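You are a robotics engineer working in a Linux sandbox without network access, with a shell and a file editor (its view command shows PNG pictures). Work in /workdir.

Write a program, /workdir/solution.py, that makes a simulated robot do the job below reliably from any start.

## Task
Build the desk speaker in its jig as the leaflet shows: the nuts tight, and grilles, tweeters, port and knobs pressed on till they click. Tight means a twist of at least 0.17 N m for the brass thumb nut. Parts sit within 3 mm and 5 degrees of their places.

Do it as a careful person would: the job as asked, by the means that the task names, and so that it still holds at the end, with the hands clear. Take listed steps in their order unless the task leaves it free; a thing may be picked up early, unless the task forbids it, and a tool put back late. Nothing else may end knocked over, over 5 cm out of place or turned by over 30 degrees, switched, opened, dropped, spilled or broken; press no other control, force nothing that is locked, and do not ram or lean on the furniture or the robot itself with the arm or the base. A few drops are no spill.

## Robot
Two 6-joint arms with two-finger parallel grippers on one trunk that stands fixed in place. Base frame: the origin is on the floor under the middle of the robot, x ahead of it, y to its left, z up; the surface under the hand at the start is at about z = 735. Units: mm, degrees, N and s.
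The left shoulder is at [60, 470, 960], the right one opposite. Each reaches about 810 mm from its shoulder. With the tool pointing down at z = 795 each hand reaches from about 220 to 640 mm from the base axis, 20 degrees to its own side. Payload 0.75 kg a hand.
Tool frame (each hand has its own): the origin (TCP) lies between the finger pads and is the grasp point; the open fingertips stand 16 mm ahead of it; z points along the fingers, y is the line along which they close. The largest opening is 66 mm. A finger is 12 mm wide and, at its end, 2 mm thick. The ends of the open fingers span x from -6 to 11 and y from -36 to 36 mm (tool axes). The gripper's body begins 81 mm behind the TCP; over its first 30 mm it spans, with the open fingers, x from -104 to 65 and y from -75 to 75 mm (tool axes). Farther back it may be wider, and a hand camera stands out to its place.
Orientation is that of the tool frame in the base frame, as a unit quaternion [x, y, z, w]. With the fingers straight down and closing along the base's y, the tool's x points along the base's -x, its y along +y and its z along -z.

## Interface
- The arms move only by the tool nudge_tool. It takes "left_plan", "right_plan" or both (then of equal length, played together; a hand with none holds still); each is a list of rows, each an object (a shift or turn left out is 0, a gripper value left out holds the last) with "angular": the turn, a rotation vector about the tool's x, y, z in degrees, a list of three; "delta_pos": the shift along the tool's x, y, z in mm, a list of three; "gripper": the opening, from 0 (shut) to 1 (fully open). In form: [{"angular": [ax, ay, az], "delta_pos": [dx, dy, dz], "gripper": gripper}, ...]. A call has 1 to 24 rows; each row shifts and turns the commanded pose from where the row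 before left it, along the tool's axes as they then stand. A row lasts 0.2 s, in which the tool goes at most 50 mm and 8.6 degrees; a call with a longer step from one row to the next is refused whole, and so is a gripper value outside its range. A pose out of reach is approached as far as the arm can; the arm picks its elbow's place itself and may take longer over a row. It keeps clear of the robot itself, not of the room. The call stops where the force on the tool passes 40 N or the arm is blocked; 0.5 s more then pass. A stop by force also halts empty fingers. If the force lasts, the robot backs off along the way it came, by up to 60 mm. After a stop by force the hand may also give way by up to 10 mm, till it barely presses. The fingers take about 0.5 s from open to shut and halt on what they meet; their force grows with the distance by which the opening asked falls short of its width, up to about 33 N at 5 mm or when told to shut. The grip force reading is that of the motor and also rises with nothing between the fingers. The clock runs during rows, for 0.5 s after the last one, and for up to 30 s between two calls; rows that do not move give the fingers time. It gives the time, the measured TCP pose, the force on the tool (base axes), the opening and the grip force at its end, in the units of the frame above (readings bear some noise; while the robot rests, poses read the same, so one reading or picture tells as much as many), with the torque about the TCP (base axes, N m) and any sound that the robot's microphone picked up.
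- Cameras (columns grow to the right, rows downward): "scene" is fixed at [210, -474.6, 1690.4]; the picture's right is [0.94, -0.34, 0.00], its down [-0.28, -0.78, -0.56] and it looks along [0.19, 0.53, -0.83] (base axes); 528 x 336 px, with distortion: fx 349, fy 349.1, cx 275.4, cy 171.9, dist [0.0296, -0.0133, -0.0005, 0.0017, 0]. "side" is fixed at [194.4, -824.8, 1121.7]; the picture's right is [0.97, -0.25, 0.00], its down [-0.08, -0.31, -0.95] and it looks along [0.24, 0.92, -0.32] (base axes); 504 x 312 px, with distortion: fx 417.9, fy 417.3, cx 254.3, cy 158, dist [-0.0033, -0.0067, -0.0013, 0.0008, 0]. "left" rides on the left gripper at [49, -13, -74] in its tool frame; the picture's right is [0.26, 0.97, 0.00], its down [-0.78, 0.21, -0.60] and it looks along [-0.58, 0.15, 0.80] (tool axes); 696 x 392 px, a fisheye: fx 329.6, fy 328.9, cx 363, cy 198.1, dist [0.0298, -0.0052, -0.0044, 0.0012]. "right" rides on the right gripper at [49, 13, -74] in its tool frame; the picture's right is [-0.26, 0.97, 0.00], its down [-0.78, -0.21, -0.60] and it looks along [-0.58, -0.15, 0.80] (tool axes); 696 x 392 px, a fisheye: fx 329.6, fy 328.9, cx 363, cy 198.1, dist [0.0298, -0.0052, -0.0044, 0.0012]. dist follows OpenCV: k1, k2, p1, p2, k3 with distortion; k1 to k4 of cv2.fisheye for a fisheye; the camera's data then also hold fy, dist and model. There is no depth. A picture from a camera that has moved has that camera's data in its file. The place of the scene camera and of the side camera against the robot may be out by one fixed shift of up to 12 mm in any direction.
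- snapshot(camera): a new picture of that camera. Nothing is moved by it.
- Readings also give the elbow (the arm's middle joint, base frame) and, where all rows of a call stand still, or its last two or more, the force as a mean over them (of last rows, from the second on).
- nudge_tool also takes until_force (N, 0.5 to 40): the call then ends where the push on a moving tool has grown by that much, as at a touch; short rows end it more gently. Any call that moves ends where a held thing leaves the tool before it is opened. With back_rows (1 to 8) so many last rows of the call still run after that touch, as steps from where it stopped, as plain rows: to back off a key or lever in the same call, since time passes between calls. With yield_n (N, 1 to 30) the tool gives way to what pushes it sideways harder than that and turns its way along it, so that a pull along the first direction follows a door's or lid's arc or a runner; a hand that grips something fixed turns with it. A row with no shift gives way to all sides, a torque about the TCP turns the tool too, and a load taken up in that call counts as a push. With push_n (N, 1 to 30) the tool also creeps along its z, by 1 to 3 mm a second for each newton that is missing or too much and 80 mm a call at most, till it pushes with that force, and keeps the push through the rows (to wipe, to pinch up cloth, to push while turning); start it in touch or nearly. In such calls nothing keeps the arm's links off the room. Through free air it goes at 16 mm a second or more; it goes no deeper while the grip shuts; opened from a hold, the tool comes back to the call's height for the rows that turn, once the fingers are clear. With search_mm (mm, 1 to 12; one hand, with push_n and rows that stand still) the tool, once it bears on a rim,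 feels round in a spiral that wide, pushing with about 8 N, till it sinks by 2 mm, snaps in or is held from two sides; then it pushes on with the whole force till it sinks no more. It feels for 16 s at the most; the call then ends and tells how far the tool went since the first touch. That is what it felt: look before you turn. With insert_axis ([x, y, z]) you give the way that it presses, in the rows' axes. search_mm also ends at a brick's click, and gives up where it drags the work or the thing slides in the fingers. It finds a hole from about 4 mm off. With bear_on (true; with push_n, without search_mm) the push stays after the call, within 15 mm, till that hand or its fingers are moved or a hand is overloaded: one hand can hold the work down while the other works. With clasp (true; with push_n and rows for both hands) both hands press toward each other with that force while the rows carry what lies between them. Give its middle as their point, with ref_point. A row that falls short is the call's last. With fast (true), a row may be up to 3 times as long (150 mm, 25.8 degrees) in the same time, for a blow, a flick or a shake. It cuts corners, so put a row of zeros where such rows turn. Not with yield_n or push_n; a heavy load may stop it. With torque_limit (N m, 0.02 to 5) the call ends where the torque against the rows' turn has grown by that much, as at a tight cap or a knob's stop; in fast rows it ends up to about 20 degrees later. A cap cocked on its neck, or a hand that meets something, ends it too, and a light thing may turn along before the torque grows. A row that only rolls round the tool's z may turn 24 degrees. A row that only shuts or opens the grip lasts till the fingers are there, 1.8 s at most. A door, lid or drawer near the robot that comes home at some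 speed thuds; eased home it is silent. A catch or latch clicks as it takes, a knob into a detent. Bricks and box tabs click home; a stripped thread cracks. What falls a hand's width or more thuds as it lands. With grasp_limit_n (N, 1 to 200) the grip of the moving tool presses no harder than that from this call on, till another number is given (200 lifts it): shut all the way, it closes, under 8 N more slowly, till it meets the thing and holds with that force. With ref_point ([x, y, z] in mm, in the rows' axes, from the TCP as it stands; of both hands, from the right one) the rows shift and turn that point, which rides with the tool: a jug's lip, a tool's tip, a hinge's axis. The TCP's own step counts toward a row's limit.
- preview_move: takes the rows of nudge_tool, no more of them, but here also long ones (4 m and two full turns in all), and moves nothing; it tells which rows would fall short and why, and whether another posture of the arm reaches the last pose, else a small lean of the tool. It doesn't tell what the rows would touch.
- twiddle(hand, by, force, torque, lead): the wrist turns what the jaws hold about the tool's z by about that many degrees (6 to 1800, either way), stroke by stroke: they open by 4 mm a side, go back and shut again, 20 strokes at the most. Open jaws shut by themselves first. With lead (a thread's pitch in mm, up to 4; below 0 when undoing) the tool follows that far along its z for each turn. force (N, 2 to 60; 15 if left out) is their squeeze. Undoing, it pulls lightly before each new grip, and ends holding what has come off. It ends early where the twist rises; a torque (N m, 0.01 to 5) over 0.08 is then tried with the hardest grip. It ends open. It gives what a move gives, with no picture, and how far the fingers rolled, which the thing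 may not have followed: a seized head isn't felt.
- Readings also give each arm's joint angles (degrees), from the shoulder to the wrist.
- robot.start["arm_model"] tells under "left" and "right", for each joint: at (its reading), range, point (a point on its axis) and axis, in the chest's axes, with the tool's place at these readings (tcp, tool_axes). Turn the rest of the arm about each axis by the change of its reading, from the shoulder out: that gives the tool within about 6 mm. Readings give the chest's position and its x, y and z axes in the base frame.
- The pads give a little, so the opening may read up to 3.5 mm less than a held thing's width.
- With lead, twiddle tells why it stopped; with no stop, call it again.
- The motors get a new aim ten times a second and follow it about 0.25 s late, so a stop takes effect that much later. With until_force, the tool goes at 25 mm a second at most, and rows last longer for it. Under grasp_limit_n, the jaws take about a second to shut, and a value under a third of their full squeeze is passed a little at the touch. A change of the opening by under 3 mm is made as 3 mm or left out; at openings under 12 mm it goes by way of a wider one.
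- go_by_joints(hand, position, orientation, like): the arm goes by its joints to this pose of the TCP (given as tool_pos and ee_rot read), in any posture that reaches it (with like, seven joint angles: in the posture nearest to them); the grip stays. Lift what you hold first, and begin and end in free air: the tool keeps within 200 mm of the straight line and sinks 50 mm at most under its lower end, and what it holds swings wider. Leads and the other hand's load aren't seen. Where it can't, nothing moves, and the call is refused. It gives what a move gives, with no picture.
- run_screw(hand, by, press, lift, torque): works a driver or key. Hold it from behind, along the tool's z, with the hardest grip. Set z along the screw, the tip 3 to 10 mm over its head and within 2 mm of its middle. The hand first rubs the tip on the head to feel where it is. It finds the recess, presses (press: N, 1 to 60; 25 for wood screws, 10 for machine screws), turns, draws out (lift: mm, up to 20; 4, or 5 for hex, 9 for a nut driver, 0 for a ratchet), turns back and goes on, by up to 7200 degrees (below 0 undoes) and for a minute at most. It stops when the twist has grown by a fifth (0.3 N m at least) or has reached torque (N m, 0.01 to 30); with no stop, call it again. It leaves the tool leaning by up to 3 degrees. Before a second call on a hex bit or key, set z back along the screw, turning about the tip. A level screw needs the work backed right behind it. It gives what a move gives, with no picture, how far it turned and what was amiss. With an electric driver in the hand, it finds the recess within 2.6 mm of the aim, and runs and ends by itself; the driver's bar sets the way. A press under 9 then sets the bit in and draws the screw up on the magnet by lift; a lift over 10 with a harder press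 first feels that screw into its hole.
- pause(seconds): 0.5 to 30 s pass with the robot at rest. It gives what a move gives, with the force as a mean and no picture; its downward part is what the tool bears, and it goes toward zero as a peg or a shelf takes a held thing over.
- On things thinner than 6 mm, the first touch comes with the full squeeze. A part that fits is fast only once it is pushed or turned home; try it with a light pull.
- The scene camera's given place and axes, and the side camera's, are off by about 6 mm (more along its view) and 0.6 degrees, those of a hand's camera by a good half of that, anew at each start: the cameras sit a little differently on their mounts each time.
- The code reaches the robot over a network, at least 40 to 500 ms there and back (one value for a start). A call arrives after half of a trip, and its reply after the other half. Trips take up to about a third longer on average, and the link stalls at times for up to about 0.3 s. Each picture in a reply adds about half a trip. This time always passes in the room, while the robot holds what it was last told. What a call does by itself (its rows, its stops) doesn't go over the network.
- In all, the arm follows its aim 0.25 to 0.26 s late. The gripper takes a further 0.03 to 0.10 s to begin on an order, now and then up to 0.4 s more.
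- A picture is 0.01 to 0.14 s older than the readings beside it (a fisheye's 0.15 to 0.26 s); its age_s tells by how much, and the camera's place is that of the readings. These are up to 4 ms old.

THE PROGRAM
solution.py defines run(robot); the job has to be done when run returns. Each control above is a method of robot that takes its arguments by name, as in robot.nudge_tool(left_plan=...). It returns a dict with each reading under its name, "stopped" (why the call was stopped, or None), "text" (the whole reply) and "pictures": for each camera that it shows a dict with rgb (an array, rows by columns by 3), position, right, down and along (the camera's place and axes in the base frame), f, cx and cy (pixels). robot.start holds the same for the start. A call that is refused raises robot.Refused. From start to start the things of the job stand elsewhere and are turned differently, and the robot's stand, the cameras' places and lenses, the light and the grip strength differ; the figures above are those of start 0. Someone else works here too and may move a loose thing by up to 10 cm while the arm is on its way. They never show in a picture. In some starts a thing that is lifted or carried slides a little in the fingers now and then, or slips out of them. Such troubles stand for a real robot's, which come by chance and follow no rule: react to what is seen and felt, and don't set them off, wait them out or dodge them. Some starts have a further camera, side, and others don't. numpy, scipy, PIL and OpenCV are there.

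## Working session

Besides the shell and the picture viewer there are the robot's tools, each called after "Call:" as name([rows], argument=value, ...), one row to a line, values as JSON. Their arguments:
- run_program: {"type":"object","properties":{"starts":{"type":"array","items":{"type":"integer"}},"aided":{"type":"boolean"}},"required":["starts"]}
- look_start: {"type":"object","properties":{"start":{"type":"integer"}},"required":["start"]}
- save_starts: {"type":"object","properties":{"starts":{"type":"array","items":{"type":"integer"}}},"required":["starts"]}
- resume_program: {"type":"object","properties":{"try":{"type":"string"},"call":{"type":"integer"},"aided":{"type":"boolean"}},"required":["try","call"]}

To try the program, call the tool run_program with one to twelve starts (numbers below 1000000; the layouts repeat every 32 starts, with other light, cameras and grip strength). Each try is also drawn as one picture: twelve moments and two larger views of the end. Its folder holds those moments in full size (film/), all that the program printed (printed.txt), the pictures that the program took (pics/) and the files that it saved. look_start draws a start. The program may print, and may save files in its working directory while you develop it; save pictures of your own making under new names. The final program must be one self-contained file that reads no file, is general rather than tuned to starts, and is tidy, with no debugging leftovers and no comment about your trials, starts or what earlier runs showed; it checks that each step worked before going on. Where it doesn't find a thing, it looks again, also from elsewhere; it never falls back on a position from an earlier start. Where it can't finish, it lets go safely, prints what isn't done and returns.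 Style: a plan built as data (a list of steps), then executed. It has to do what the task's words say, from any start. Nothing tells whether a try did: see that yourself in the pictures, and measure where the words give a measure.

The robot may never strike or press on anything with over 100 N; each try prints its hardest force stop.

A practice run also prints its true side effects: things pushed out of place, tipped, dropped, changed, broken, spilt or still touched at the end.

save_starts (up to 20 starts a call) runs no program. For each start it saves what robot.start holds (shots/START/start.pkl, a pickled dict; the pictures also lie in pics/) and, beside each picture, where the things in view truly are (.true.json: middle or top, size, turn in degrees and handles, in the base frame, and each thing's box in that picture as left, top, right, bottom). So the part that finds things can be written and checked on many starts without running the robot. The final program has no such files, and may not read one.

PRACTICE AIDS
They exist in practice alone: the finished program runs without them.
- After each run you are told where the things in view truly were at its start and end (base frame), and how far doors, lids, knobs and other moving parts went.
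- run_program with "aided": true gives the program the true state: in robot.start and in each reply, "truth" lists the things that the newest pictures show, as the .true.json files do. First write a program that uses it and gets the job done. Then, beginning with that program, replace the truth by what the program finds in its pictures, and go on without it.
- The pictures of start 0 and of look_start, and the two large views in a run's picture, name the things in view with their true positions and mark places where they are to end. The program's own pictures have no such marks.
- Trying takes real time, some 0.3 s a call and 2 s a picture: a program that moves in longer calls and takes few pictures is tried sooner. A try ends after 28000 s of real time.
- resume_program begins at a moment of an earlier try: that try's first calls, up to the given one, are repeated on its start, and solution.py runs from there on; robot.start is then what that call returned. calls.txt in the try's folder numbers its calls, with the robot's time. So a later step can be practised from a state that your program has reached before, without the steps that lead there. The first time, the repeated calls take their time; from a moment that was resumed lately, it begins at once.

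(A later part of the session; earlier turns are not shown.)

```bash
cd /workdir; ls src tmp | head -80; wc -l src/*; cat src/a_base.py src/b_shape.py src/c_view.py
```

```text
src:
a_base.py
b_shape.py
c_view.py
d_models.py
e_kin.py
f_find.py
g_arms.py
h_bench.py
i_plan.py
j_move.py
k_hand.py
l_work.py
m_run.py

tmp:
a.png
b.png
build.py
ct.py
d1.py
d2.py
d3.py
d4.py
det0.pkl
det2.pkl
dev.py
devtail.py
dims.py
f1.py
f2.py
fing.py
fits.pkl
fitsdb.py
fr.py
fr2.py
geo.py
j1.py
j2.py
j3.py
j4.py
j5.py
ke.py
kin.py
l2.py
lg.py
m0.png
m1.png
med_left.png
med_right.png
mock.py
mont.py
n1.pkl
n1.py
n2.py
n3.py
n4.py
n5.py
o1.txt
o2.txt
obl.py
obl_driver.pkl
obl_grille.pkl
obl_knob.pkl
obl_nut.pkl
obl_port.pkl
obl_tweeter.pkl
ov.py
p1.py
plot.py
pm.py
pm2.py
pm3.py
pnp0.py
q1.py
q2.py
q3.py
q4.py
q5.py
q6.py
   99 src/a_base.py
  141 src/b_shape.py
  156 src/c_view.py
  178 src/d_models.py
  159 src/e_kin.py
   90 src/f_find.py
  248 src/g_arms.py
  191 src/h_bench.py
  159 src/i_plan.py
  172 src/j_move.py
  176 src/k_hand.py
  187 src/l_work.py
   38 src/m_run.py
 1994 total
import cv2
import numpy as np
from scipy.spatial.transform import Rotation

cv2.setNumThreads(1)

# ---------------------------------------------------------------------------------------------
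# Poses: 4 x 4 matrices, millimetres and degrees
# ---------------------------------------------------------------------------------------------

UP = np.array([0.0, 0.0, 1.0])
TABLE = 735.0


def rot_y(angle):
    c, s = np.cos(np.radians(angle)), np.sin(np.radians(angle))
    return np.array([[c, 0, s], [0, 1, 0], [-s, 0, c]])


def rot_z(angle):
    c, s = np.cos(np.radians(angle)), np.sin(np.radians(angle))
    return np.array([[c, -s, 0], [s, c, 0], [0, 0, 1]])


def rot(vector):
    return cv2.Rodrigues(np.radians(np.asarray(vector, float)))[0]


def rotvec(R):
    return Rotation.from_matrix(R).as_rotvec(degrees=True)


def pose(p=(0, 0, 0), R=None):
    T = np.eye(4)
    T[:3, 3] = p
    if R is not None:
        T[:3, :3] = R
    return T


def upright(x, y, z, yaw=0.0):
    return pose((x, y, z), rot_z(yaw))


def inv(T):
    return pose(-T[:3, :3].T @ T[:3, 3], T[:3, :3].T)


def apply(T, points):
    return np.asarray(points, float) @ T[:3, :3].T + T[:3, 3]


def shifted(T, by):
    return pose(T[:3, 3] + by, T[:3, :3])


def lifted(T, height):
    return shifted(T, height * UP)


def turned(T, R, pivot):
    return pose(pivot + R @ (T[:3, 3] - pivot), R @ T[:3, :3])


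def twisted(T, twist, pivot):
    """T turned by twist[3:] about the pivot, then shifted by twist[:3]."""
    return shifted(turned(T, rot(twist[3:]), pivot), twist[:3])


def twist_between(A, B, pivot):
    """The twist about the pivot that takes A to B."""
    D = B @ inv(A)
    return np.r_[apply(D, pivot) - pivot, rotvec(D[:3, :3])]


def yaw_of(T):
    return np.degrees(np.arctan2(T[1, 0] - T[0, 1], T[0, 0] + T[1, 1]))


def levelled(T):
    return upright(*T[:3, 3], yaw_of(T))


def tilt_of(T):
    return np.degrees(np.arccos(np.clip(T[2, 2], -1, 1)))


def wrap(angle, period=360.0):
    return (angle + period / 2) % period - period / 2


def unit(v):
    return v / np.maximum(np.linalg.norm(v, axis=-1, keepdims=True), 1e-12)


def distance(A, B):
    """The level distance between two poses."""
    return float(np.linalg.norm(A[:2, 3] - B[:2, 3]))


# ---------------------------------------------------------------------------------------------
# Shapes: coloured boxes and upright cylinders
# ---------------------------------------------------------------------------------------------

SIDE_SHADE = 0.55


def box(x, y, z, colour, edges=True):
    return "box", np.array([sorted(x), sorted(y), sorted(z)], float).T.ravel(), colour, edges


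def cylinder(x, y, z, diameter, colour, edges=True):
    return "cylinder", np.array([x, y, z[0], diameter / 2, 0, z[1]], float), colour, edges


def spot(x, y, z, diameter, colour):
    """A hole or a round patch in a top face."""
    return cylinder(x, y, (z, z + 0.02), diameter, colour)


def span(middle, size):
    return middle - size / 2, middle + size / 2


class Shape:
    """A rigid thing made of solids, with points spread along its edges."""

    def __init__(self, solids, spacing=3.0):
        solids = sorted(solids, key=lambda solid: solid[0])
        self.solids = solids
        self.boxes = np.array([s[1] for s in solids if s[0] == "box"]).reshape(-1, 6)
        self.cylinders = np.array([s[1] for s in solids if s[0] == "cylinder"]).reshape(-1, 6)
        self.colours = np.array([s[2] for s in solids], float)
        self.spacing = spacing
        rows = [np.c_[points, tangents, np.full(len(points), i)]
                for i, (kind, size, _, edges) in enumerate(solids) if edges
                for points, tangents in (self._box_edges if kind == "box" else self._rims)(size)]
        self.rigid_edges = np.vstack(rows + [np.zeros((0, 7))])
        ends = np.vstack([self.boxes[:, :3], self.boxes[:, 3:]] + [
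            [[x - r, y - r, z0], [x + r, y + r, z1]] for x, y, z0, r, _, z1 in self.cylinders])
        self.low, self.high = ends.min(0), ends.max(0)

    def _spread(self, start, end):
        count = max(1, int(np.linalg.norm(end - start) / self.spacing))
        along = (np.arange(count) + 0.5)[:, None] / count
        return start + along * (end - start), np.tile(unit(end - start), (count, 1))

    def _box_edges(self, size):
        for axis in range(3):
            for a in (0, 3):
                for b in (0, 3):
                    i, j = (axis + 1) % 3, (axis + 2) % 3
                    start = size[:3].copy()
                    start[i], start[j] = size[i + a], size[j + b]
                    end = start.copy()
                    end[axis] = size[axis + 3]
                    if end[axis] - start[axis] > 1.0:
                        yield self._spread(start, end)

    def _rims(self, size):
        x, y, z0, radius, _, z1 = size
        angle = np.linspace(0, 2 * np.pi, max(10, int(2 * np.pi * radius / self.spacing)), False)
        c, s = np.cos(angle), np.sin(angle)
        for z in (z1, z0) if z1 - z0 > 0.5 else (z1,):
            yield np.c_[x + radius * c, y + radius * s, z + 0 * c], np.c_[-s, c, 0 * c]

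    def edges(self, eye):
        """Rows of point, tangent and solid, with the cylinders' outlines as seen from the eye."""
        rows = [self.rigid_edges]
        for i, (x, y, z0, radius, _, z1) in enumerate(self.cylinders, len(self.boxes)):
            away = np.hypot(eye[0] - x, eye[1] - y)
            if self.solids[i][3] and z1 - z0 > 2 and away > radius * 1.2:
                for side in (-1, 1):
                    a = np.arctan2(eye[1] - y, eye[0] - x) + side * np.arccos(radius / away)
                    foot = np.array([x + radius * np.cos(a), y + radius * np.sin(a), z0])
                    points, tangents = self._spread(foot, foot + (z1 - z0) * UP)
                    rows.append(np.c_[points, tangents, np.full(len(points), i)])
        return np.vstack(rows)

    def cast(self, eye, rays):
        """How far each ray goes till it meets the shape, and the colour there."""
        reach = np.full(len(rays), np.inf)
        colour = np.zeros((len(rays), 3))
        inverse = 1 / np.where(np.abs(rays) < 1e-9, 1e-9, rays)
        a, b = (self.low - eye) * inverse, (self.high - eye) * inverse
        near = np.flatnonzero(np.minimum(a, b).max(1) <= np.maximum(a, b).min(1))
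        if not len(near):
            return reach, colour
        rays, inverse = rays[near], inverse[near]

        def slab(table, axis):
            a = np.outer(inverse[:, axis], table[:, axis] - eye[axis])
            b = np.outer(inverse[:, axis], table[:, axis + 3] - eye[axis])
            return np.minimum(a, b), np.maximum(a, b)

        (x0, x1), (y0, y1) = slab(self.boxes, 0), slab(self.boxes, 1)
        offset = self.cylinders[:, :2] - eye[:2]
        flat = np.maximum((rays[:, :2] ** 2).sum(1), 1e-12)[:, None]
        middle = rays[:, :2] @ offset.T / flat
        half = middle ** 2 - ((offset ** 2).sum(1) - self.cylinders[:, 3] ** 2) / flat
        half = np.where(half > 0, np.sqrt(np.abs(half)), -1.0)
        side_in = np.hstack([np.maximum(x0, y0), middle - half])
        side_out = np.hstack([np.minimum(x1, y1), middle + half])
        top_in, top_out = slab(np.vstack([self.boxes, self.cylinders]), 2)
        enter = np.maximum(side_in, top_in)
        enter[(enter > np.minimum(side_out, top_out)) | (enter < 0)] = np.inf
        first = np.arange(len(rays)), enter.argmin(1)
        reach[near] = enter[first]
        shade = np.where(top_in[first] > side_in[first], 1.0, SIDE_SHADE)
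        colour[near] = self.colours[first[1]] * shade[:, None]
        return reach, colour

    def seen(self, view, T, others=(), most=500):
        """The edge points in sight, with the colour step that is expected across each."""
        rows = self.edges(apply(inv(T), view.eye))
        rows = rows[view.shows(view.project(apply(T, rows[:, :3])))]
        if len(rows) > 4 * most:
            rows = rows[np.linspace(0, len(rows) - 1, 4 * most).astype(int)]
        points = apply(T, rows[:, :3])
        pixels, normals = view.normals(points, rows[:, 3:6] @ T[:3, :3].T)
        rays = view.rays(np.vstack([pixels, pixels - 1.3 * normals, pixels + 1.3 * normals]))
        reach, colour, _ = cast_scene([(self, T), *others], view.eye, rays)
        reach, colour = reach.reshape(3, -1), colour.reshape(3, -1, 3)
        step = colour[2] - colour[1]
        contrast = np.linalg.norm(step, axis=1) / (np.linalg.norm(colour[1] + colour[2], axis=1) + 1)
        seen = (reach[0] > np.linalg.norm(points - view.eye, axis=1) - 0.3) & (contrast > 0.06)
        return rows[seen], unit(step[seen])


def cast_scene(things, eye, rays):
    """Casts rays against (shape, pose) pairs and the table: their reach, colour and thing."""
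    reach = np.where(rays[:, 2] < 0, (TABLE - 0.5 - eye[2]) / np.minimum(rays[:, 2], -1e-9), 1e5)
    colour = np.tile(np.array(GREY, float), (len(rays), 1))
    which = np.full(len(rays), -1)
    for i, (shape, T) in enumerate(things):
        far, seen = shape.cast(apply(inv(T), eye), rays @ T[:3, :3])
        nearer = far < reach + (30 if i == 0 else 0) * (which < 0)
        reach[nearer], colour[nearer], which[nearer] = far[nearer], seen[nearer], i
    return reach, colour, which


# ---------------------------------------------------------------------------------------------
# Pictures, and fitting shapes to their edges
# ---------------------------------------------------------------------------------------------

class Fit:
    """A fitted pose: how well it is pinned down, and what share of its edges was found."""

    def __init__(self, T, information=None, share=0.0, count=0):
        self.T, self.information, self.share, self.count = T, information, share, count


class View:
    """One picture of a hand's fisheye camera, with the camera's pose T."""

    def __init__(self, picture, T):
        self.T = T
        self.image = cv2.GaussianBlur(picture["rgb"].astype(np.float32), (0, 0), 0.7)
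        self.focal = np.array([picture["f"], picture.get("fy", picture["f"])])
        self.centre = np.array([picture["cx"], picture["cy"]])
        self.dist = np.asarray(picture["dist"], float)
        self.size = np.array(self.image.shape[1::-1])
        self.free = np.zeros(self.image.shape[:2], np.uint8)
        cv2.circle(self.free, tuple(int(c) for c in self.centre), int(1.08 * self.focal[0]), 1, -1)
        self.free[:3] = self.free[-3:] = self.free[:, :3] = self.free[:, -3:] = 0

    @property
    def eye(self):
        return self.T[:3, 3]

    def _bent(self, angle):
        return angle * np.polyval(np.r_[self.dist[::-1], 1], angle ** 2)

    def project(self, points):
        local = (points - self.eye) @ self.T[:3, :3]
        radius = np.maximum(np.hypot(local[..., 0], local[..., 1]), 1e-9)
        angle = np.arctan2(radius, local[..., 2])
        bent = np.where(angle < 1.4, self._bent(angle), angle + 0.1)
        return self.centre + self.focal * local[..., :2] * (bent / radius)[..., None]

    def rays(self, pixels):
        flat = (np.asarray(pixels, float) - self.centre) / self.focal
        bent = np.maximum(np.linalg.norm(flat, axis=-1), 1e-9)
        angle = bent
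        for _ in range(4):
            angle = angle + bent - self._bent(angle)
        local = np.concatenate([flat * (np.sin(angle) / bent)[..., None], np.cos(angle)[..., None]], -1)
        return local @ self.T[:3, :3].T

    def on_level(self, pixels, z):
        rays = self.rays(pixels)
        return self.eye + rays * ((z - self.eye[2]) / np.minimum(rays[..., 2:], -1e-3))

    def sample(self, pixels, image=None):
        image = self.image if image is None else image
        grid = np.asarray(pixels, np.float32).reshape(len(pixels), -1, 2)
        values = cv2.remap(image, grid, None, cv2.INTER_LINEAR, borderMode=cv2.BORDER_REPLICATE)
        return values.reshape(np.shape(pixels)[:-1] + image.shape[2:])

    def shows(self, pixels):
        u = np.clip(np.rint(pixels), 0, self.size - 1).astype(int)
        return self.free[u[..., 1], u[..., 0]] > 0

    def hide(self, corners, margin=7):
        """Takes a convex piece of the hand out of what the picture is said to show."""
        along = np.linspace(0, 1, 6)[:, None, None, None]
        pixels = self.project((corners[:, None] * along + corners[None] * (1 - along)).reshape(-1, 3))
        hull = cv2.convexHull(np.rint(pixels).astype(np.int32))
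        cv2.fillConvexPoly(self.free, hull, 0)
        cv2.polylines(self.free, [hull], True, 0, margin)

    def normals(self, points, tangents):
        pixels = self.project(points)
        along = unit(self.project(points + 0.1 * tangents) - pixels)
        return pixels, np.c_[-along[:, 1], along[:, 0]]

    def edge_offsets(self, pixels, normals, steps, reach):
        """How far along its normal each edge lies in the picture, and how marked it is."""
        offsets = np.arange(-reach - 1.5, reach + 1.6, 0.5)
        line = pixels[:, None] + offsets[None, :, None] * normals[:, None]
        aside = np.c_[normals[:, 1], -normals[:, 0]][:, None]
        profile = sum(self.sample(line + k * aside) for k in (-1.2, 0, 1.2)) / 3
        change = profile[:, 2:] - profile[:, :-2]
        size = np.linalg.norm(change, axis=2)
        agreement = np.einsum("nkc,nc->nk", change, steps) / (size + 1e-3)
        slope = size * np.clip(0.25 + 1.5 * agreement, 0, 1) * self.shows(line[:, 1:-1])
        middle = slope[:, 1:-1]
        peak = (middle >= slope[:, :-2]) & (middle > slope[:, 2:])
        marked = middle / (np.linalg.norm(profile[:, 2:-2], axis=2) + 60)
        merit = np.minimum(marked, 0.1) * peak * np.exp(-0.8 * (offsets[2:-2] / reach) ** 2)
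        i, k = np.arange(len(pixels)), merit.argmax(1)
        a, b, c = slope[i, k], slope[i, k + 1], slope[i, k + 2]
        fine = np.clip(0.25 * (c - a) / np.maximum(2 * b - a - c, 1e-6), -0.3, 0.3)
        return offsets[2:-2][k] + fine, marked[i, k] * peak[i, k]

    def fit(self, shape, start, leeway, pivot=None, others=(), reaches=(6, 3, 2), prior=None):
        """Moves the shape from its start pose onto the picture's edges.

        leeway: how far the pose may be from the prior, as a twist about the pivot."""
        prior = start if prior is None else prior
        pivot = prior[:3, 3] if pivot is None else pivot
        stiffness = np.diag(1 / np.square(leeway)) if np.ndim(leeway) == 1 else np.linalg.inv(leeway)
        twist = twist_between(prior, start, pivot)
        for reach in reaches:
            T = twisted(prior, twist, pivot)
            rows, steps = shape.seen(self, T, others)
            if len(rows) < 6:
                return Fit(T)
            points = apply(T, rows[:, :3])
            pixels, normals = self.normals(points, rows[:, 3:6] @ T[:3, :3].T)
            offsets, marked = self.edge_offsets(pixels, normals, steps, reach)
            pull = np.stack([((self.project(points + 0.1 * e) - pixels) * normals).sum(1) * 10
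                             for e in np.eye(3)], 1)
            J = np.hstack([pull, np.radians(np.cross(points - pivot - twist[:3], pull))])
            trust = np.clip((marked - 0.012) / 0.04, 0, 1) * min(1.0, 60 / len(rows))
            change = np.zeros(6)
            for scale in np.geomspace(reach, max(0.5, reach / 6), 7):
                weight = trust / (1 + ((offsets - J @ change) / scale) ** 2) ** 2 / max(0.5, reach / 6) ** 2
                information = J.T @ (J * weight[:, None])
                change = np.linalg.solve(information + stiffness, J.T @ (weight * offsets) - stiffness @ twist)
            twist = twist_between(prior, twisted(T, change, pivot + twist[:3]), pivot)
        found = (np.abs(offsets - J @ change) < 1.0) & (marked > 0.02)
        return Fit(twisted(prior, twist, pivot), information, found.mean(), int(found.sum()))

    def best_shifts(self, shape, T, radius, others=(), count=1):
        """The shifts in the picture that lay most of the shape's edges on matching ones."""
        rows, steps = shape.seen(self, T, others, most=300)
        if len(rows) < 6:
            return []
        pick = np.linspace(0, len(rows) - 1, min(len(rows), 250)).astype(int)
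        rows, steps = rows[pick], steps[pick]
        pixels, normals = self.normals(apply(T, rows[:, :3]), rows[:, 3:6] @ T[:3, :3].T)
        soft = cv2.GaussianBlur(self.image, (0, 0), 1.5)
        scale = (self.free / (np.linalg.norm(soft, axis=2) + 60))[..., None].astype(np.float32)
        slopes = np.dstack([np.gradient(soft, axis=1) * scale, np.gradient(soft, axis=0) * scale])
        slopes = np.pad(slopes, ((radius, radius), (radius, radius), (0, 0)))
        total = np.zeros((radius + 1, radius + 1), np.float32)
        for (u, v), normal, step in zip(np.rint(pixels).astype(int), normals, steps):
            patch = slopes[v:v + 2 * radius + 1:2, u:u + 2 * radius + 1:2]
            total += np.clip(patch @ np.outer(normal, step).ravel().astype(np.float32), -0.01, 0.03)
        peaks = np.argwhere(total == cv2.dilate(total, np.ones((5, 5))))
        peaks = peaks[np.argsort(-total[tuple(peaks.T)])[:count]]
        return [(total[v, u] / len(rows) / 0.03, pixels.mean(0), 2.0 * np.array([u, v]) - radius)
                for v, u in peaks]

    def search(self, shape, prior, leeway, pivot, radius, others=(), variants=(), tries=2):
        """Fits a shape that may be far from its prior in the picture."""
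        starts = []
        for T in (prior, *variants):
            for score, middle, shift in self.best_shifts(shape, T, radius, others, tries):
                a, b = self.rays([middle, middle + shift])
                starts.append((score, turned(T, rot(np.degrees(np.cross(a, b))), self.eye)))
        starts.sort(key=lambda start: -start[0])
        fits = [self.fit(shape, T, leeway, pivot, others, (12, 8, 5, 3, 2), prior) for _, T in starts[:tries]]
        return max(fits, key=lambda fit: fit.share, default=Fit(prior))
```

```bash
cd /workdir; cat src/d_models.py src/e_kin.py
```

```text
# ---------------------------------------------------------------------------------------------
# The kit. Each part's origin is the middle of its underside, its axes are the cabinet's when fitted
# ---------------------------------------------------------------------------------------------

GREY, PLY, WALNUT, SHADOW = (165, 165, 162), (235, 190, 130), (125, 85, 55), (45, 35, 25)
BLACK, BRASS, SILVER, WHITE = (35, 33, 32), (215, 165, 45), (215, 215, 215), (235, 232, 222)
RED, GREEN, BLUE, FOAM = (200, 25, 28), (20, 125, 55), (15, 100, 200), (215, 200, 105)
STEEL = (150, 155, 147)

CABINET_FOOT = TABLE - 0.7
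FLOOR, RIM, FACE, STUD_TOP, SHAFT_TOP = 8.8, 69.7, 78.7, 87.0, 89.8
SIGNS = (1, -1)
STUDS = [(-50, 120), (50, 120), (-50, -120), (50, -120)]


def cabinet_solids():
    solids = [box((-61, 61), (-131, 131), (0, FLOOR), (200, 160, 110), False)]
    solids += [cylinder(x, y, (RIM, STUD_TOP), 5, SILVER) for x, y in STUDS]
    for s in SIGNS:
        solids += [box((s * 61, s * 70), (-140, 140), (0, RIM), WALNUT),
                   box((-61, 61), (s * 131, s * 140), (0, RIM), WALNUT),
                   box((s * 60.99, s * 61), (-131, 131), (FLOOR, FLOOR + 0.01), WALNUT),
                   box((-61, 61), (s * 130.99, s * 131), (FLOOR, FLOOR + 0.01), WALNUT),
                   cylinder(16, s * 21, (FLOOR, 17.7), 4, (170, 115, 20)),
                   box((-48.2, -3.8), (s * 33.9, s * 36.7), (FLOOR, 16.3), BLACK),
                   box((-48.2, -45.4), (s * 14.4, s * 36.7), (FLOOR, 16.3), BLACK),
                   box((-6.6, -3.8), (s * 14.4, s * 36.7), (FLOOR, 16.3), BLACK)]
        for u in SIGNS:
            solids += [box((u * 39.3, u * 61), (s * 109.3, s * 131), (FLOOR, RIM), PLY)]
            solids += [box((u * 55.1, u * 61), (s * 42 + k * 3.4, s * 42 + k * 8.5), (FLOOR, 66.9), PLY)
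                       for k in SIGNS]
    return solids


def baffle_solids(z=0.0):
    holes = [(-26, 0, 28)] + [(x, y, 6.3) for x, y in STUDS]
    for s in SIGNS:
        holes += [(-18, s * 78, 42), (38, s * 78, 24), (39, s * 16, 9)]
    return [box((-70, 70), (-140, 140), (z, z + 9), (245, 195, 125))] + [
        spot(x, y, z + 9, diameter, SHADOW) for x, y, diameter in holes]


def closed_cabinet_solids():
    return [box((-70, 70), (-140, 140), (0, RIM), WALNUT), *baffle_solids(RIM),
            *[cylinder(x, y, (FACE, STUD_TOP), 5, SILVER) for x, y in STUDS],
            *[cylinder(39, s * 16, (FACE, SHAFT_TOP - 1), 6, STEEL) for s in SIGNS]]


def amplifier_solids():
    solids = [box(span(0, 44.4), span(0, 56.8), (0, 1.6), GREEN), box((-19.1, -5.1), span(0, 21.6), (1.6, 20.5), BLACK)]
    for s in SIGNS:
        solids += [box(span(8, 17.3), span(s * 16, 15.3), (1.6, 24.55), (60, 130, 85), False),
                   box(span(8, 17.3), span(s * 16, 15.3), (24.55, 24.6), WHITE),
                   cylinder(8, s * 16, (24.6, 78.5), 6, STEEL), spot(8, s * 16, 80.5, 4.2, WHITE),
                   spot(-15, s * 21, 1.6, 4.3, (75, 85, 72))]
    return solids


PITCHES = (0, 8, 16, 24, 32, 40, -10, -20, -30)


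class Grip:
    """Where the fingertips go on a part, and how the hand may be turned there."""

    def __init__(self, point, width, yaws=(0,), leans=(0,), pitches=PITCHES):
        self.point, self.width = np.array(point, float), width
        self.turns = [(yaw, pitch, lean) for yaw in yaws for pitch in pitches for lean in leans]

    def tool(self, yaw, pitch, lean):
        """The tool's pose in the part's axes, with the fingertips' lowest corner at the grip's height."""
        R = pointing(yaw, pitch, lean)
        return pose(self.point + TIP_HALF_WIDTH * abs(R[2, 0]) * UP - R @ TIP, R)


class Kind:
    """A sort of part.

    outline: the height and size of its plainest rim. period: the least turn that leaves it the same.
    foot: the height that it lies at in the kit. crisp: whether its edges tell how far away it is.
    rim: the opening at which the fingertips bear on its rim, to press it home."""

    def __init__(self, name, solids, outline, colour, period, grips, spacing=2.0,
                 foot=TABLE, weight=0.3, squeeze=200, crisp=True, rim=None):
        self.name, self.shape, self.colour = name, Shape(solids, spacing), np.array(colour, float)
        self.level, self.size, self.period, self.grips = outline[0], outline[1:], period, grips
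        self.foot, self.weight, self.squeeze, self.crisp, self.rim = foot, weight, squeeze, crisp, rim
        self.round = len(self.size) == 1
        self.height = self.shape.high[2]
        self.radius = self.size[0] / 2 if self.round else float(np.hypot(*self.shape.high[:2]))
        self.middle = self.height / 2 * UP


def round_kind(name, solids, level, diameter, colour, grip_height, rim=None):
    return Kind(name, solids, (level, diameter), colour, 15, [Grip((0, 0, grip_height), diameter)], 1.5, rim=rim)


CABINET = Kind("cabinet", cabinet_solids(), (RIM, 140, 280), (150, 110, 70), 180, [], 3.0)
CLOSED_CABINET = Shape(closed_cabinet_solids())
BAFFLE = Kind("baffle", baffle_solids(), (9, 140, 280), PLY, 360,
              [Grip((-53.8, 0, -1), 32.5, (90, -90), pitches=(0, 8, 16, 24, 30))], 3.0, foot=TABLE + 20, weight=2.0)
AMPLIFIER = Kind("amplifier", amplifier_solids(), (1.6, 44.4, 56.8), (70, 125, 85), 360,
                 [Grip((8, 0, 12), 47.4, (0, 180))])
BATTERY = Kind("battery", [box(span(0, 34.7), span(0, 63.2), (1, 18.3), BLUE),
                           box(span(0, 16.4), span(0, 50.8), (18.3, 18.6), WHITE)],
               (17, 37, 66), (100, 150, 210), 180, [Grip((0, 0, 9), 37, (90,))], weight=0.9)
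DIVIDER = Kind("divider", [box(span(0, 119.6), span(0, 5.6), (0, 60), PLY)], (60, 120.8, 6), PLY, 180,
               [Grip((x, 0, 43), 6) for x in (0, 15, -15, 30, -30)], foot=TABLE + 5, crisp=False)
PAD = Kind("pad", [box(span(0, 76.8), span(0, 45), (0, 28), FOAM)], (28, 78, 46), FOAM, 180,
           [Grip((x, 0, 18), 44, leans=(-4, 0, 4)) for x in (0, 14, -14)], 3.0, weight=0.0, squeeze=6, crisp=False)
NUT = round_kind("nut", [cylinder(0, 0, (0, 3), 10, BRASS, False), cylinder(0, 0, (3, 12.2), 24.5, BRASS),
                         spot(0, 0, 12.2, 6, SHADOW)], 12.2, 24.5, BRASS, 3.0)
DRIVER = round_kind("driver", [cylinder(0, 0, (0, 11), 32, BLACK), cylinder(0, 0, (11, 16), 33, BLACK, False),
                               cylinder(0, 0, (16, 21), 38, BLACK, False), cylinder(0, 0, (21, 29.2), 51.5, SILVER)],
                    29.2, 51.5, SILVER, 22.0)
GRILLE = round_kind("grille", [cylinder(0, 0, (0, 14.2), 58, (45, 45, 45))], 14.2, 58, (60, 60, 60), 5.0, rim=50)
TWEETER = round_kind("tweeter", [cylinder(0, 0, (0, 10.5), 23, BLACK), cylinder(0, 0, (10.5, 19), 32.3, SILVER),
                                 spot(0, 0, 19, 21.4, (70, 68, 68))], 19, 32.3, (130, 130, 130), 11.5, rim=27)
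PORT = round_kind("port", [cylinder(0, 0, (0, 35.4), 27.4, BLACK), cylinder(0, 0, (35.4, 42.1), 39, (50, 48, 46)),
                           spot(0, 0, 42.1, 26.9, (12, 12, 12))], 42.1, 39, BLACK, 35.5, rim=31)
KNOB = round_kind("knob", [cylinder(0, 0, (0, 15.5), 20.2, RED)], 15.5, 20.2, RED, 5.0, rim=8)

RACK_SLOTS = (22, -22)
RACK = Shape([box(span(0, 84), (y + s * 3.5, y + s * 13), (-5, 18), WALNUT, False) for s in SIGNS for y in RACK_SLOTS])
FULL_RACK = Kind("divider rack", RACK.solids + [box(span(0, 120.8), span(y, 6), (0, 60), PLY) for y in RACK_SLOTS],
                 (60, 120.8, 50), (150, 115, 70), 180, [], 3.0, foot=DIVIDER.foot)
REST = Shape([box(span(0, 140), span(0, 280), (-20, -0.1), GREY)])
JIG = Shape([box((u * 45, u * 95), (s * 115, s * 165), (0, 20), PLY) for u in SIGNS for s in SIGNS])

# ---------------------------------------------------------------------------------------------
# The hand, in tool axes
# ---------------------------------------------------------------------------------------------

FULL_OPENING = 66.0
TIP = np.array([4.5, 0.0, 15.0])
TIP_HALF_WIDTH = 5.0
# Sections through a finger: z, its two ends along x, and its two faces outward of the opening.
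FINGER = [(14.3, (-0.5, 9.5), (0.0, 1.8)), (-38.0, (-19.0, 20.1), (4.8, 22.9)),
          (-50.0, (-23.5, 28.0), (5.0, 36.0)), (-81.0, (-34.0, 30.0), (6.0, 38.0))]
HAND_BOXES = [((-104, 65), (-75, 75), (-140, -81)), ((33, 68), (-35, 35), (-90, -66))]


def finger_pieces(width):
    """The corners of the convex pieces of both fingers."""
    return [np.array([(x, s * (width / 2 + y), z) for z, xs, ys in pair for x in xs for y in ys])
            for s in SIGNS for pair in zip(FINGER, FINGER[1:])]


class FingerOutline:
    """The dark outline of the open fingers, as a hand's own camera sees it."""

    def __init__(self, width):
        (z0, x0, y0), (z1, x1, y1) = FINGER[:2]
        lines = [((x1[0], y1[0], z1), (x0[0], y0[0], z0), 18), ((x0[0], y0[0], z0), (x0[1], y0[0], z0), 4),
                 ((x0[1], y0[1] * 0.7, z0), (x1[1], y1[1], z1), 22)]
        rows = []
        for s in SIGNS:
            for start, end, count in lines:
                start, end = ((np.add(p, (0, width / 2, 0))) * (1, s, 1) for p in (start, end))
                along = np.linspace(0, 1, count + 2)[1:-1, None]
                rows.append(np.c_[start + along * (end - start), np.tile(-s * unit(end - start), (count, 1))])
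        self.rows = np.vstack(rows)

    def seen(self, view, T, others=(), most=None):
        return self.rows, unit(np.ones((len(self.rows), 3)))


def hand_points(width):
    """Points spread over the fingers and over the underside of the hand's body."""
    points = []
    for (z0, xs0, ys0), (z1, xs1, ys1) in zip(FINGER, FINGER[1:]):
        for s in np.linspace(0, 1, int((z0 - z1) / 3.5)):
            xs, ys = np.add(xs0, s * np.subtract(xs1, xs0)), np.add(ys0, s * np.subtract(ys1, ys0))
            points += [(x, sign * (width / 2 + y), z0 + s * (z1 - z0))
                       for x in np.linspace(*xs, 5) for y in ys for sign in SIGNS]
    for xs, ys, zs in HAND_BOXES:
        points += [(x, y, zs[1]) for x in np.linspace(*xs, 12) for y in np.linspace(*ys, 10)]
    return np.array(points)

# ---------------------------------------------------------------------------------------------
# The arms' geometry, and what the cameras teach about where the hands truly are
# ---------------------------------------------------------------------------------------------

SIDES = ("left", "right")
SHOULDER = {"left": np.array([60.0, 470.0, 960.0]), "right": np.array([60.0, -470.0, 960.0])}
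UPPER_ARM, FOREARM, HAND = np.array([59.55, 0.0, 300.0]), 300.0, 199.7
LONGEST_STRETCH, STRAIGHTEST_ELBOW = 603.0, 35.0
JOINT_SIGNS = {"left": np.array([-1, 1, 1, -1, 1, -1]), "right": np.ones(6)}
FINGERS_DOWN = np.diag([-1.0, 1.0, -1.0])


def pointing(yaw=0.0, pitch=0.0, lean=0.0):
    """Fingers down, pitched away from the camera's side, leaning along the closing line."""
    return rot_z(yaw) @ rot((lean, 0, 0)) @ rot_y(-pitch) @ FINGERS_DOWN


def chain(side, q):
    """A point on each joint's axis, the axes, and the tool's pose."""
    waist = rot_z(q[0])
    upper = waist @ rot_y(q[1])
    fore = upper @ rot_y(q[2])
    rolled = fore @ rot_z(q[3])
    bent = rolled @ rot_y(q[4])
    elbow = SHOULDER[side] + upper @ UPPER_ARM
    wrist = elbow + FOREARM * fore[:, 2]
    points = np.array([SHOULDER[side], SHOULDER[side], elbow, wrist, wrist, wrist])
    axes = np.array([UP, waist[:, 1], waist[:, 1], fore[:, 2], rolled[:, 1], bent[:, 2]])
    return points, axes, pose(wrist + HAND * bent[:, 2], bent @ rot_z(q[5]))


def wrist_of(T):
    return T[:3, 3] - HAND * T[:3, 2]


def stretch(side, T):
    return float(np.linalg.norm(wrist_of(T) - SHOULDER[side]))


def joints_of(side, T, longest=605.7):
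    """The six joint angles that give the pose, or come nearest to it."""
    w = wrist_of(T) - SHOULDER[side]
    upper, crook = np.linalg.norm(UPPER_ARM), np.arctan2(UPPER_ARM[0], UPPER_ARM[2])
    cosine = (min(w @ w, longest ** 2) - upper ** 2 - FOREARM ** 2) / (2 * upper * FOREARM)
    bend = np.arccos(np.clip(cosine, -1, 1))
    lift = np.arctan2(np.hypot(w[0], w[1]), w[2]) - np.arctan2(FOREARM * np.sin(bend), upper + FOREARM * cosine)
    arm = np.degrees([np.arctan2(w[1], w[0]), lift - crook, bend + crook])
    M = (rot_z(arm[0]) @ rot_y(arm[1] + arm[2])).T @ T[:3, :3]
    hand = np.arctan2(M[1, 2], M[0, 2]), np.arccos(np.clip(M[2, 2], -1, 1)), np.arctan2(M[2, 1], -M[2, 0])
    return np.r_[arm, np.degrees(hand)]


def jacobian(side, q, point):
    """How a point of the hand shifts (mm) and turns (degrees) for a degree of each joint."""
    points, axes, _ = chain(side, q)
    return np.vstack([np.radians(np.cross(axes, point - points)).T, axes.T])


def blended_joints(side, angles, T):
    """The joint angles that best agree with their own coarse readings and with the tool's read pose."""
    q = np.array(angles, float)[[0, 1, 3, 4, 5, 6]] * JOINT_SIGNS[side]
    tool = chain(side, q)[2]
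    weights = 1 / np.array([0.06, 0.06, 0.06, 0.06, 0.06, 0.06])
    J = jacobian(side, q, tool[:3, 3]) * weights[:, None]
    return q + np.linalg.solve(J.T @ J + np.eye(6) / 0.035 ** 2, J.T @ (twist_between(tool, T, tool[:3, 3]) * weights))


def weight_torques(side, q):
    """The torque (N m) of the arm's own weight about each joint."""
    points, axes, tool = chain(side, q)
    centres = np.array([(points[1] + 2 * points[2]) / 3, (points[2] + points[3]) / 2, apply(tool, (-15, 0, -115))])
    masses = np.array([0.8, 0.75, 0.9]) * (np.array([1, 2, 5]) >= np.arange(6)[:, None])
    arms = masses @ centres - masses.sum(1)[:, None] * points
    return 0.00981 * (arms[:, 0] * axes[:, 1] - arms[:, 1] * axes[:, 0])


def picture_pose(picture):
    axes = np.array([picture["right"], picture["down"], picture["along"]], float).T
    return pose(picture["position"], Rotation.from_matrix(axes).as_matrix())


class Calibration:
    """A Kalman filter over each arm's joint offsets, its sag, its camera's turn, and the cabinet's place."""

    ARM_GUESS = [0, 0, 0, 0, 0, 0, 0, 0, -0.3, 0, -0.15, 0]
    ARM_DOUBT = [2.0, 1.5, 2.0, 2.0, 2.0, 2.0, 0.12, 0.2, 0.5, 0.3, 0.3, 0.3]
    MISFIT = np.diag(np.square([0.7, 0.7, 0.7, 0.15, 0.15, 0.15]))
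    USUAL_TORQUES = np.array([7.5, 3.5, 0.15])

    def __init__(self):
        self.x = np.r_[self.ARM_GUESS * 2, 0.0, 0.0, 0.0]
        self.P = np.diag(np.square(self.ARM_DOUBT * 2 + [30.0, 30.0, 5.0]))
        self.mount = {}

    def _own(self, side, x=None):
        return (self.x if x is None else x)[12 * SIDES.index(side):][:12]

    def _errors(self, side, q, x=None):
        own = self._own(side, x)
        errors = own[:6].copy()
        errors[[1, 2, 4]] += own[6:9] * (weight_torques(side, q)[[1, 2, 4]] - self.USUAL_TORQUES)
        return errors

    def tool(self, side, q, x=None):
        """The true pose of the tool when the joints read q."""
        return chain(side, q + self._errors(side, q, x))[2]

    def camera(self, side, q, x=None):
        return self.tool(side, q, x) @ turned(self.mount[side], rot(self._own(side, x)[9:]), TIP)

    def joints(self, side, T):
        """What the joints read when the tool is truly at T."""
        true = joints_of(side, T, LONGEST_STRETCH)
        return true - self._errors(side, true - self._errors(side, true))

    def longest(self, side):
        """How far the wrist truly is from the shoulder at the straightest that the elbow goes."""
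        return stretch(side, chain(side, np.array([0, 0, STRAIGHTEST_ELBOW + self._own(side)[2], 0, 0, 0]))[2])

    def cabinet(self, x=None):
        x = self.x if x is None else x
        return upright(x[24], x[25], CABINET_FOOT, x[26])

    def _sighting(self, side, q, x, seen):
        camera = self.camera(side, q, x)
        return twist_between(self.cabinet(x), camera @ seen, camera[:3, 3])

    def _slopes(self, side, q, x, seen):
        now = self._sighting(side, q, x, seen)
        H = np.zeros((6, 27))
        for i in [*range(12 * SIDES.index(side), 12 * SIDES.index(side) + 12), 24, 25, 26]:
            H[:, i] = (self._sighting(side, q, x + 0.01 * np.eye(27)[i], seen) - now) * 100
        return now, H

    def doubt(self, side, q):
        """The covariance of where the cabinet shows, as a twist about the camera."""
        H = self._slopes(side, q, self.x, inv(self.camera(side, q)) @ self.cabinet())[1]
        return H @ self.P @ H.T + self.MISFIT

    def learn(self, side, q, seen, information):
        """Takes in a sighting: the cabinet's pose in the camera's axes."""
        noise = np.linalg.inv(information + 1e-3 * np.eye(6)) + self.MISFIT
        x = self.x
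        for _ in range(3):
            miss, H = self._slopes(side, q, x, seen)
            gain = self.P @ H.T @ np.linalg.inv(H @ self.P @ H.T + noise)
            x = self.x + gain @ (H @ (x - self.x) - miss)
        self.x, self.P = x, self.P - gain @ H @ self.P


def find_mount(picture, given):
    """The camera's true pose in tool axes, from where the open fingers show in its picture."""
    view, fingers = View(picture, given), FingerOutline(FULL_OPENING)
    starts = [pose((x, y, z)) for x in (0, -4, 4) for y in (0, -3, 3) for z in (-2, 2)]
    fits = [view.fit(fingers, start, [2.5, 2.5, 2.5, 0.25, 0.25, 0.25], view.eye, (), (12, 8, 5, 3, 2), pose())
            for start in starts]
    best = max(fits, key=lambda fit: fit.share)
    return inv(best.T) @ given, best.share
```

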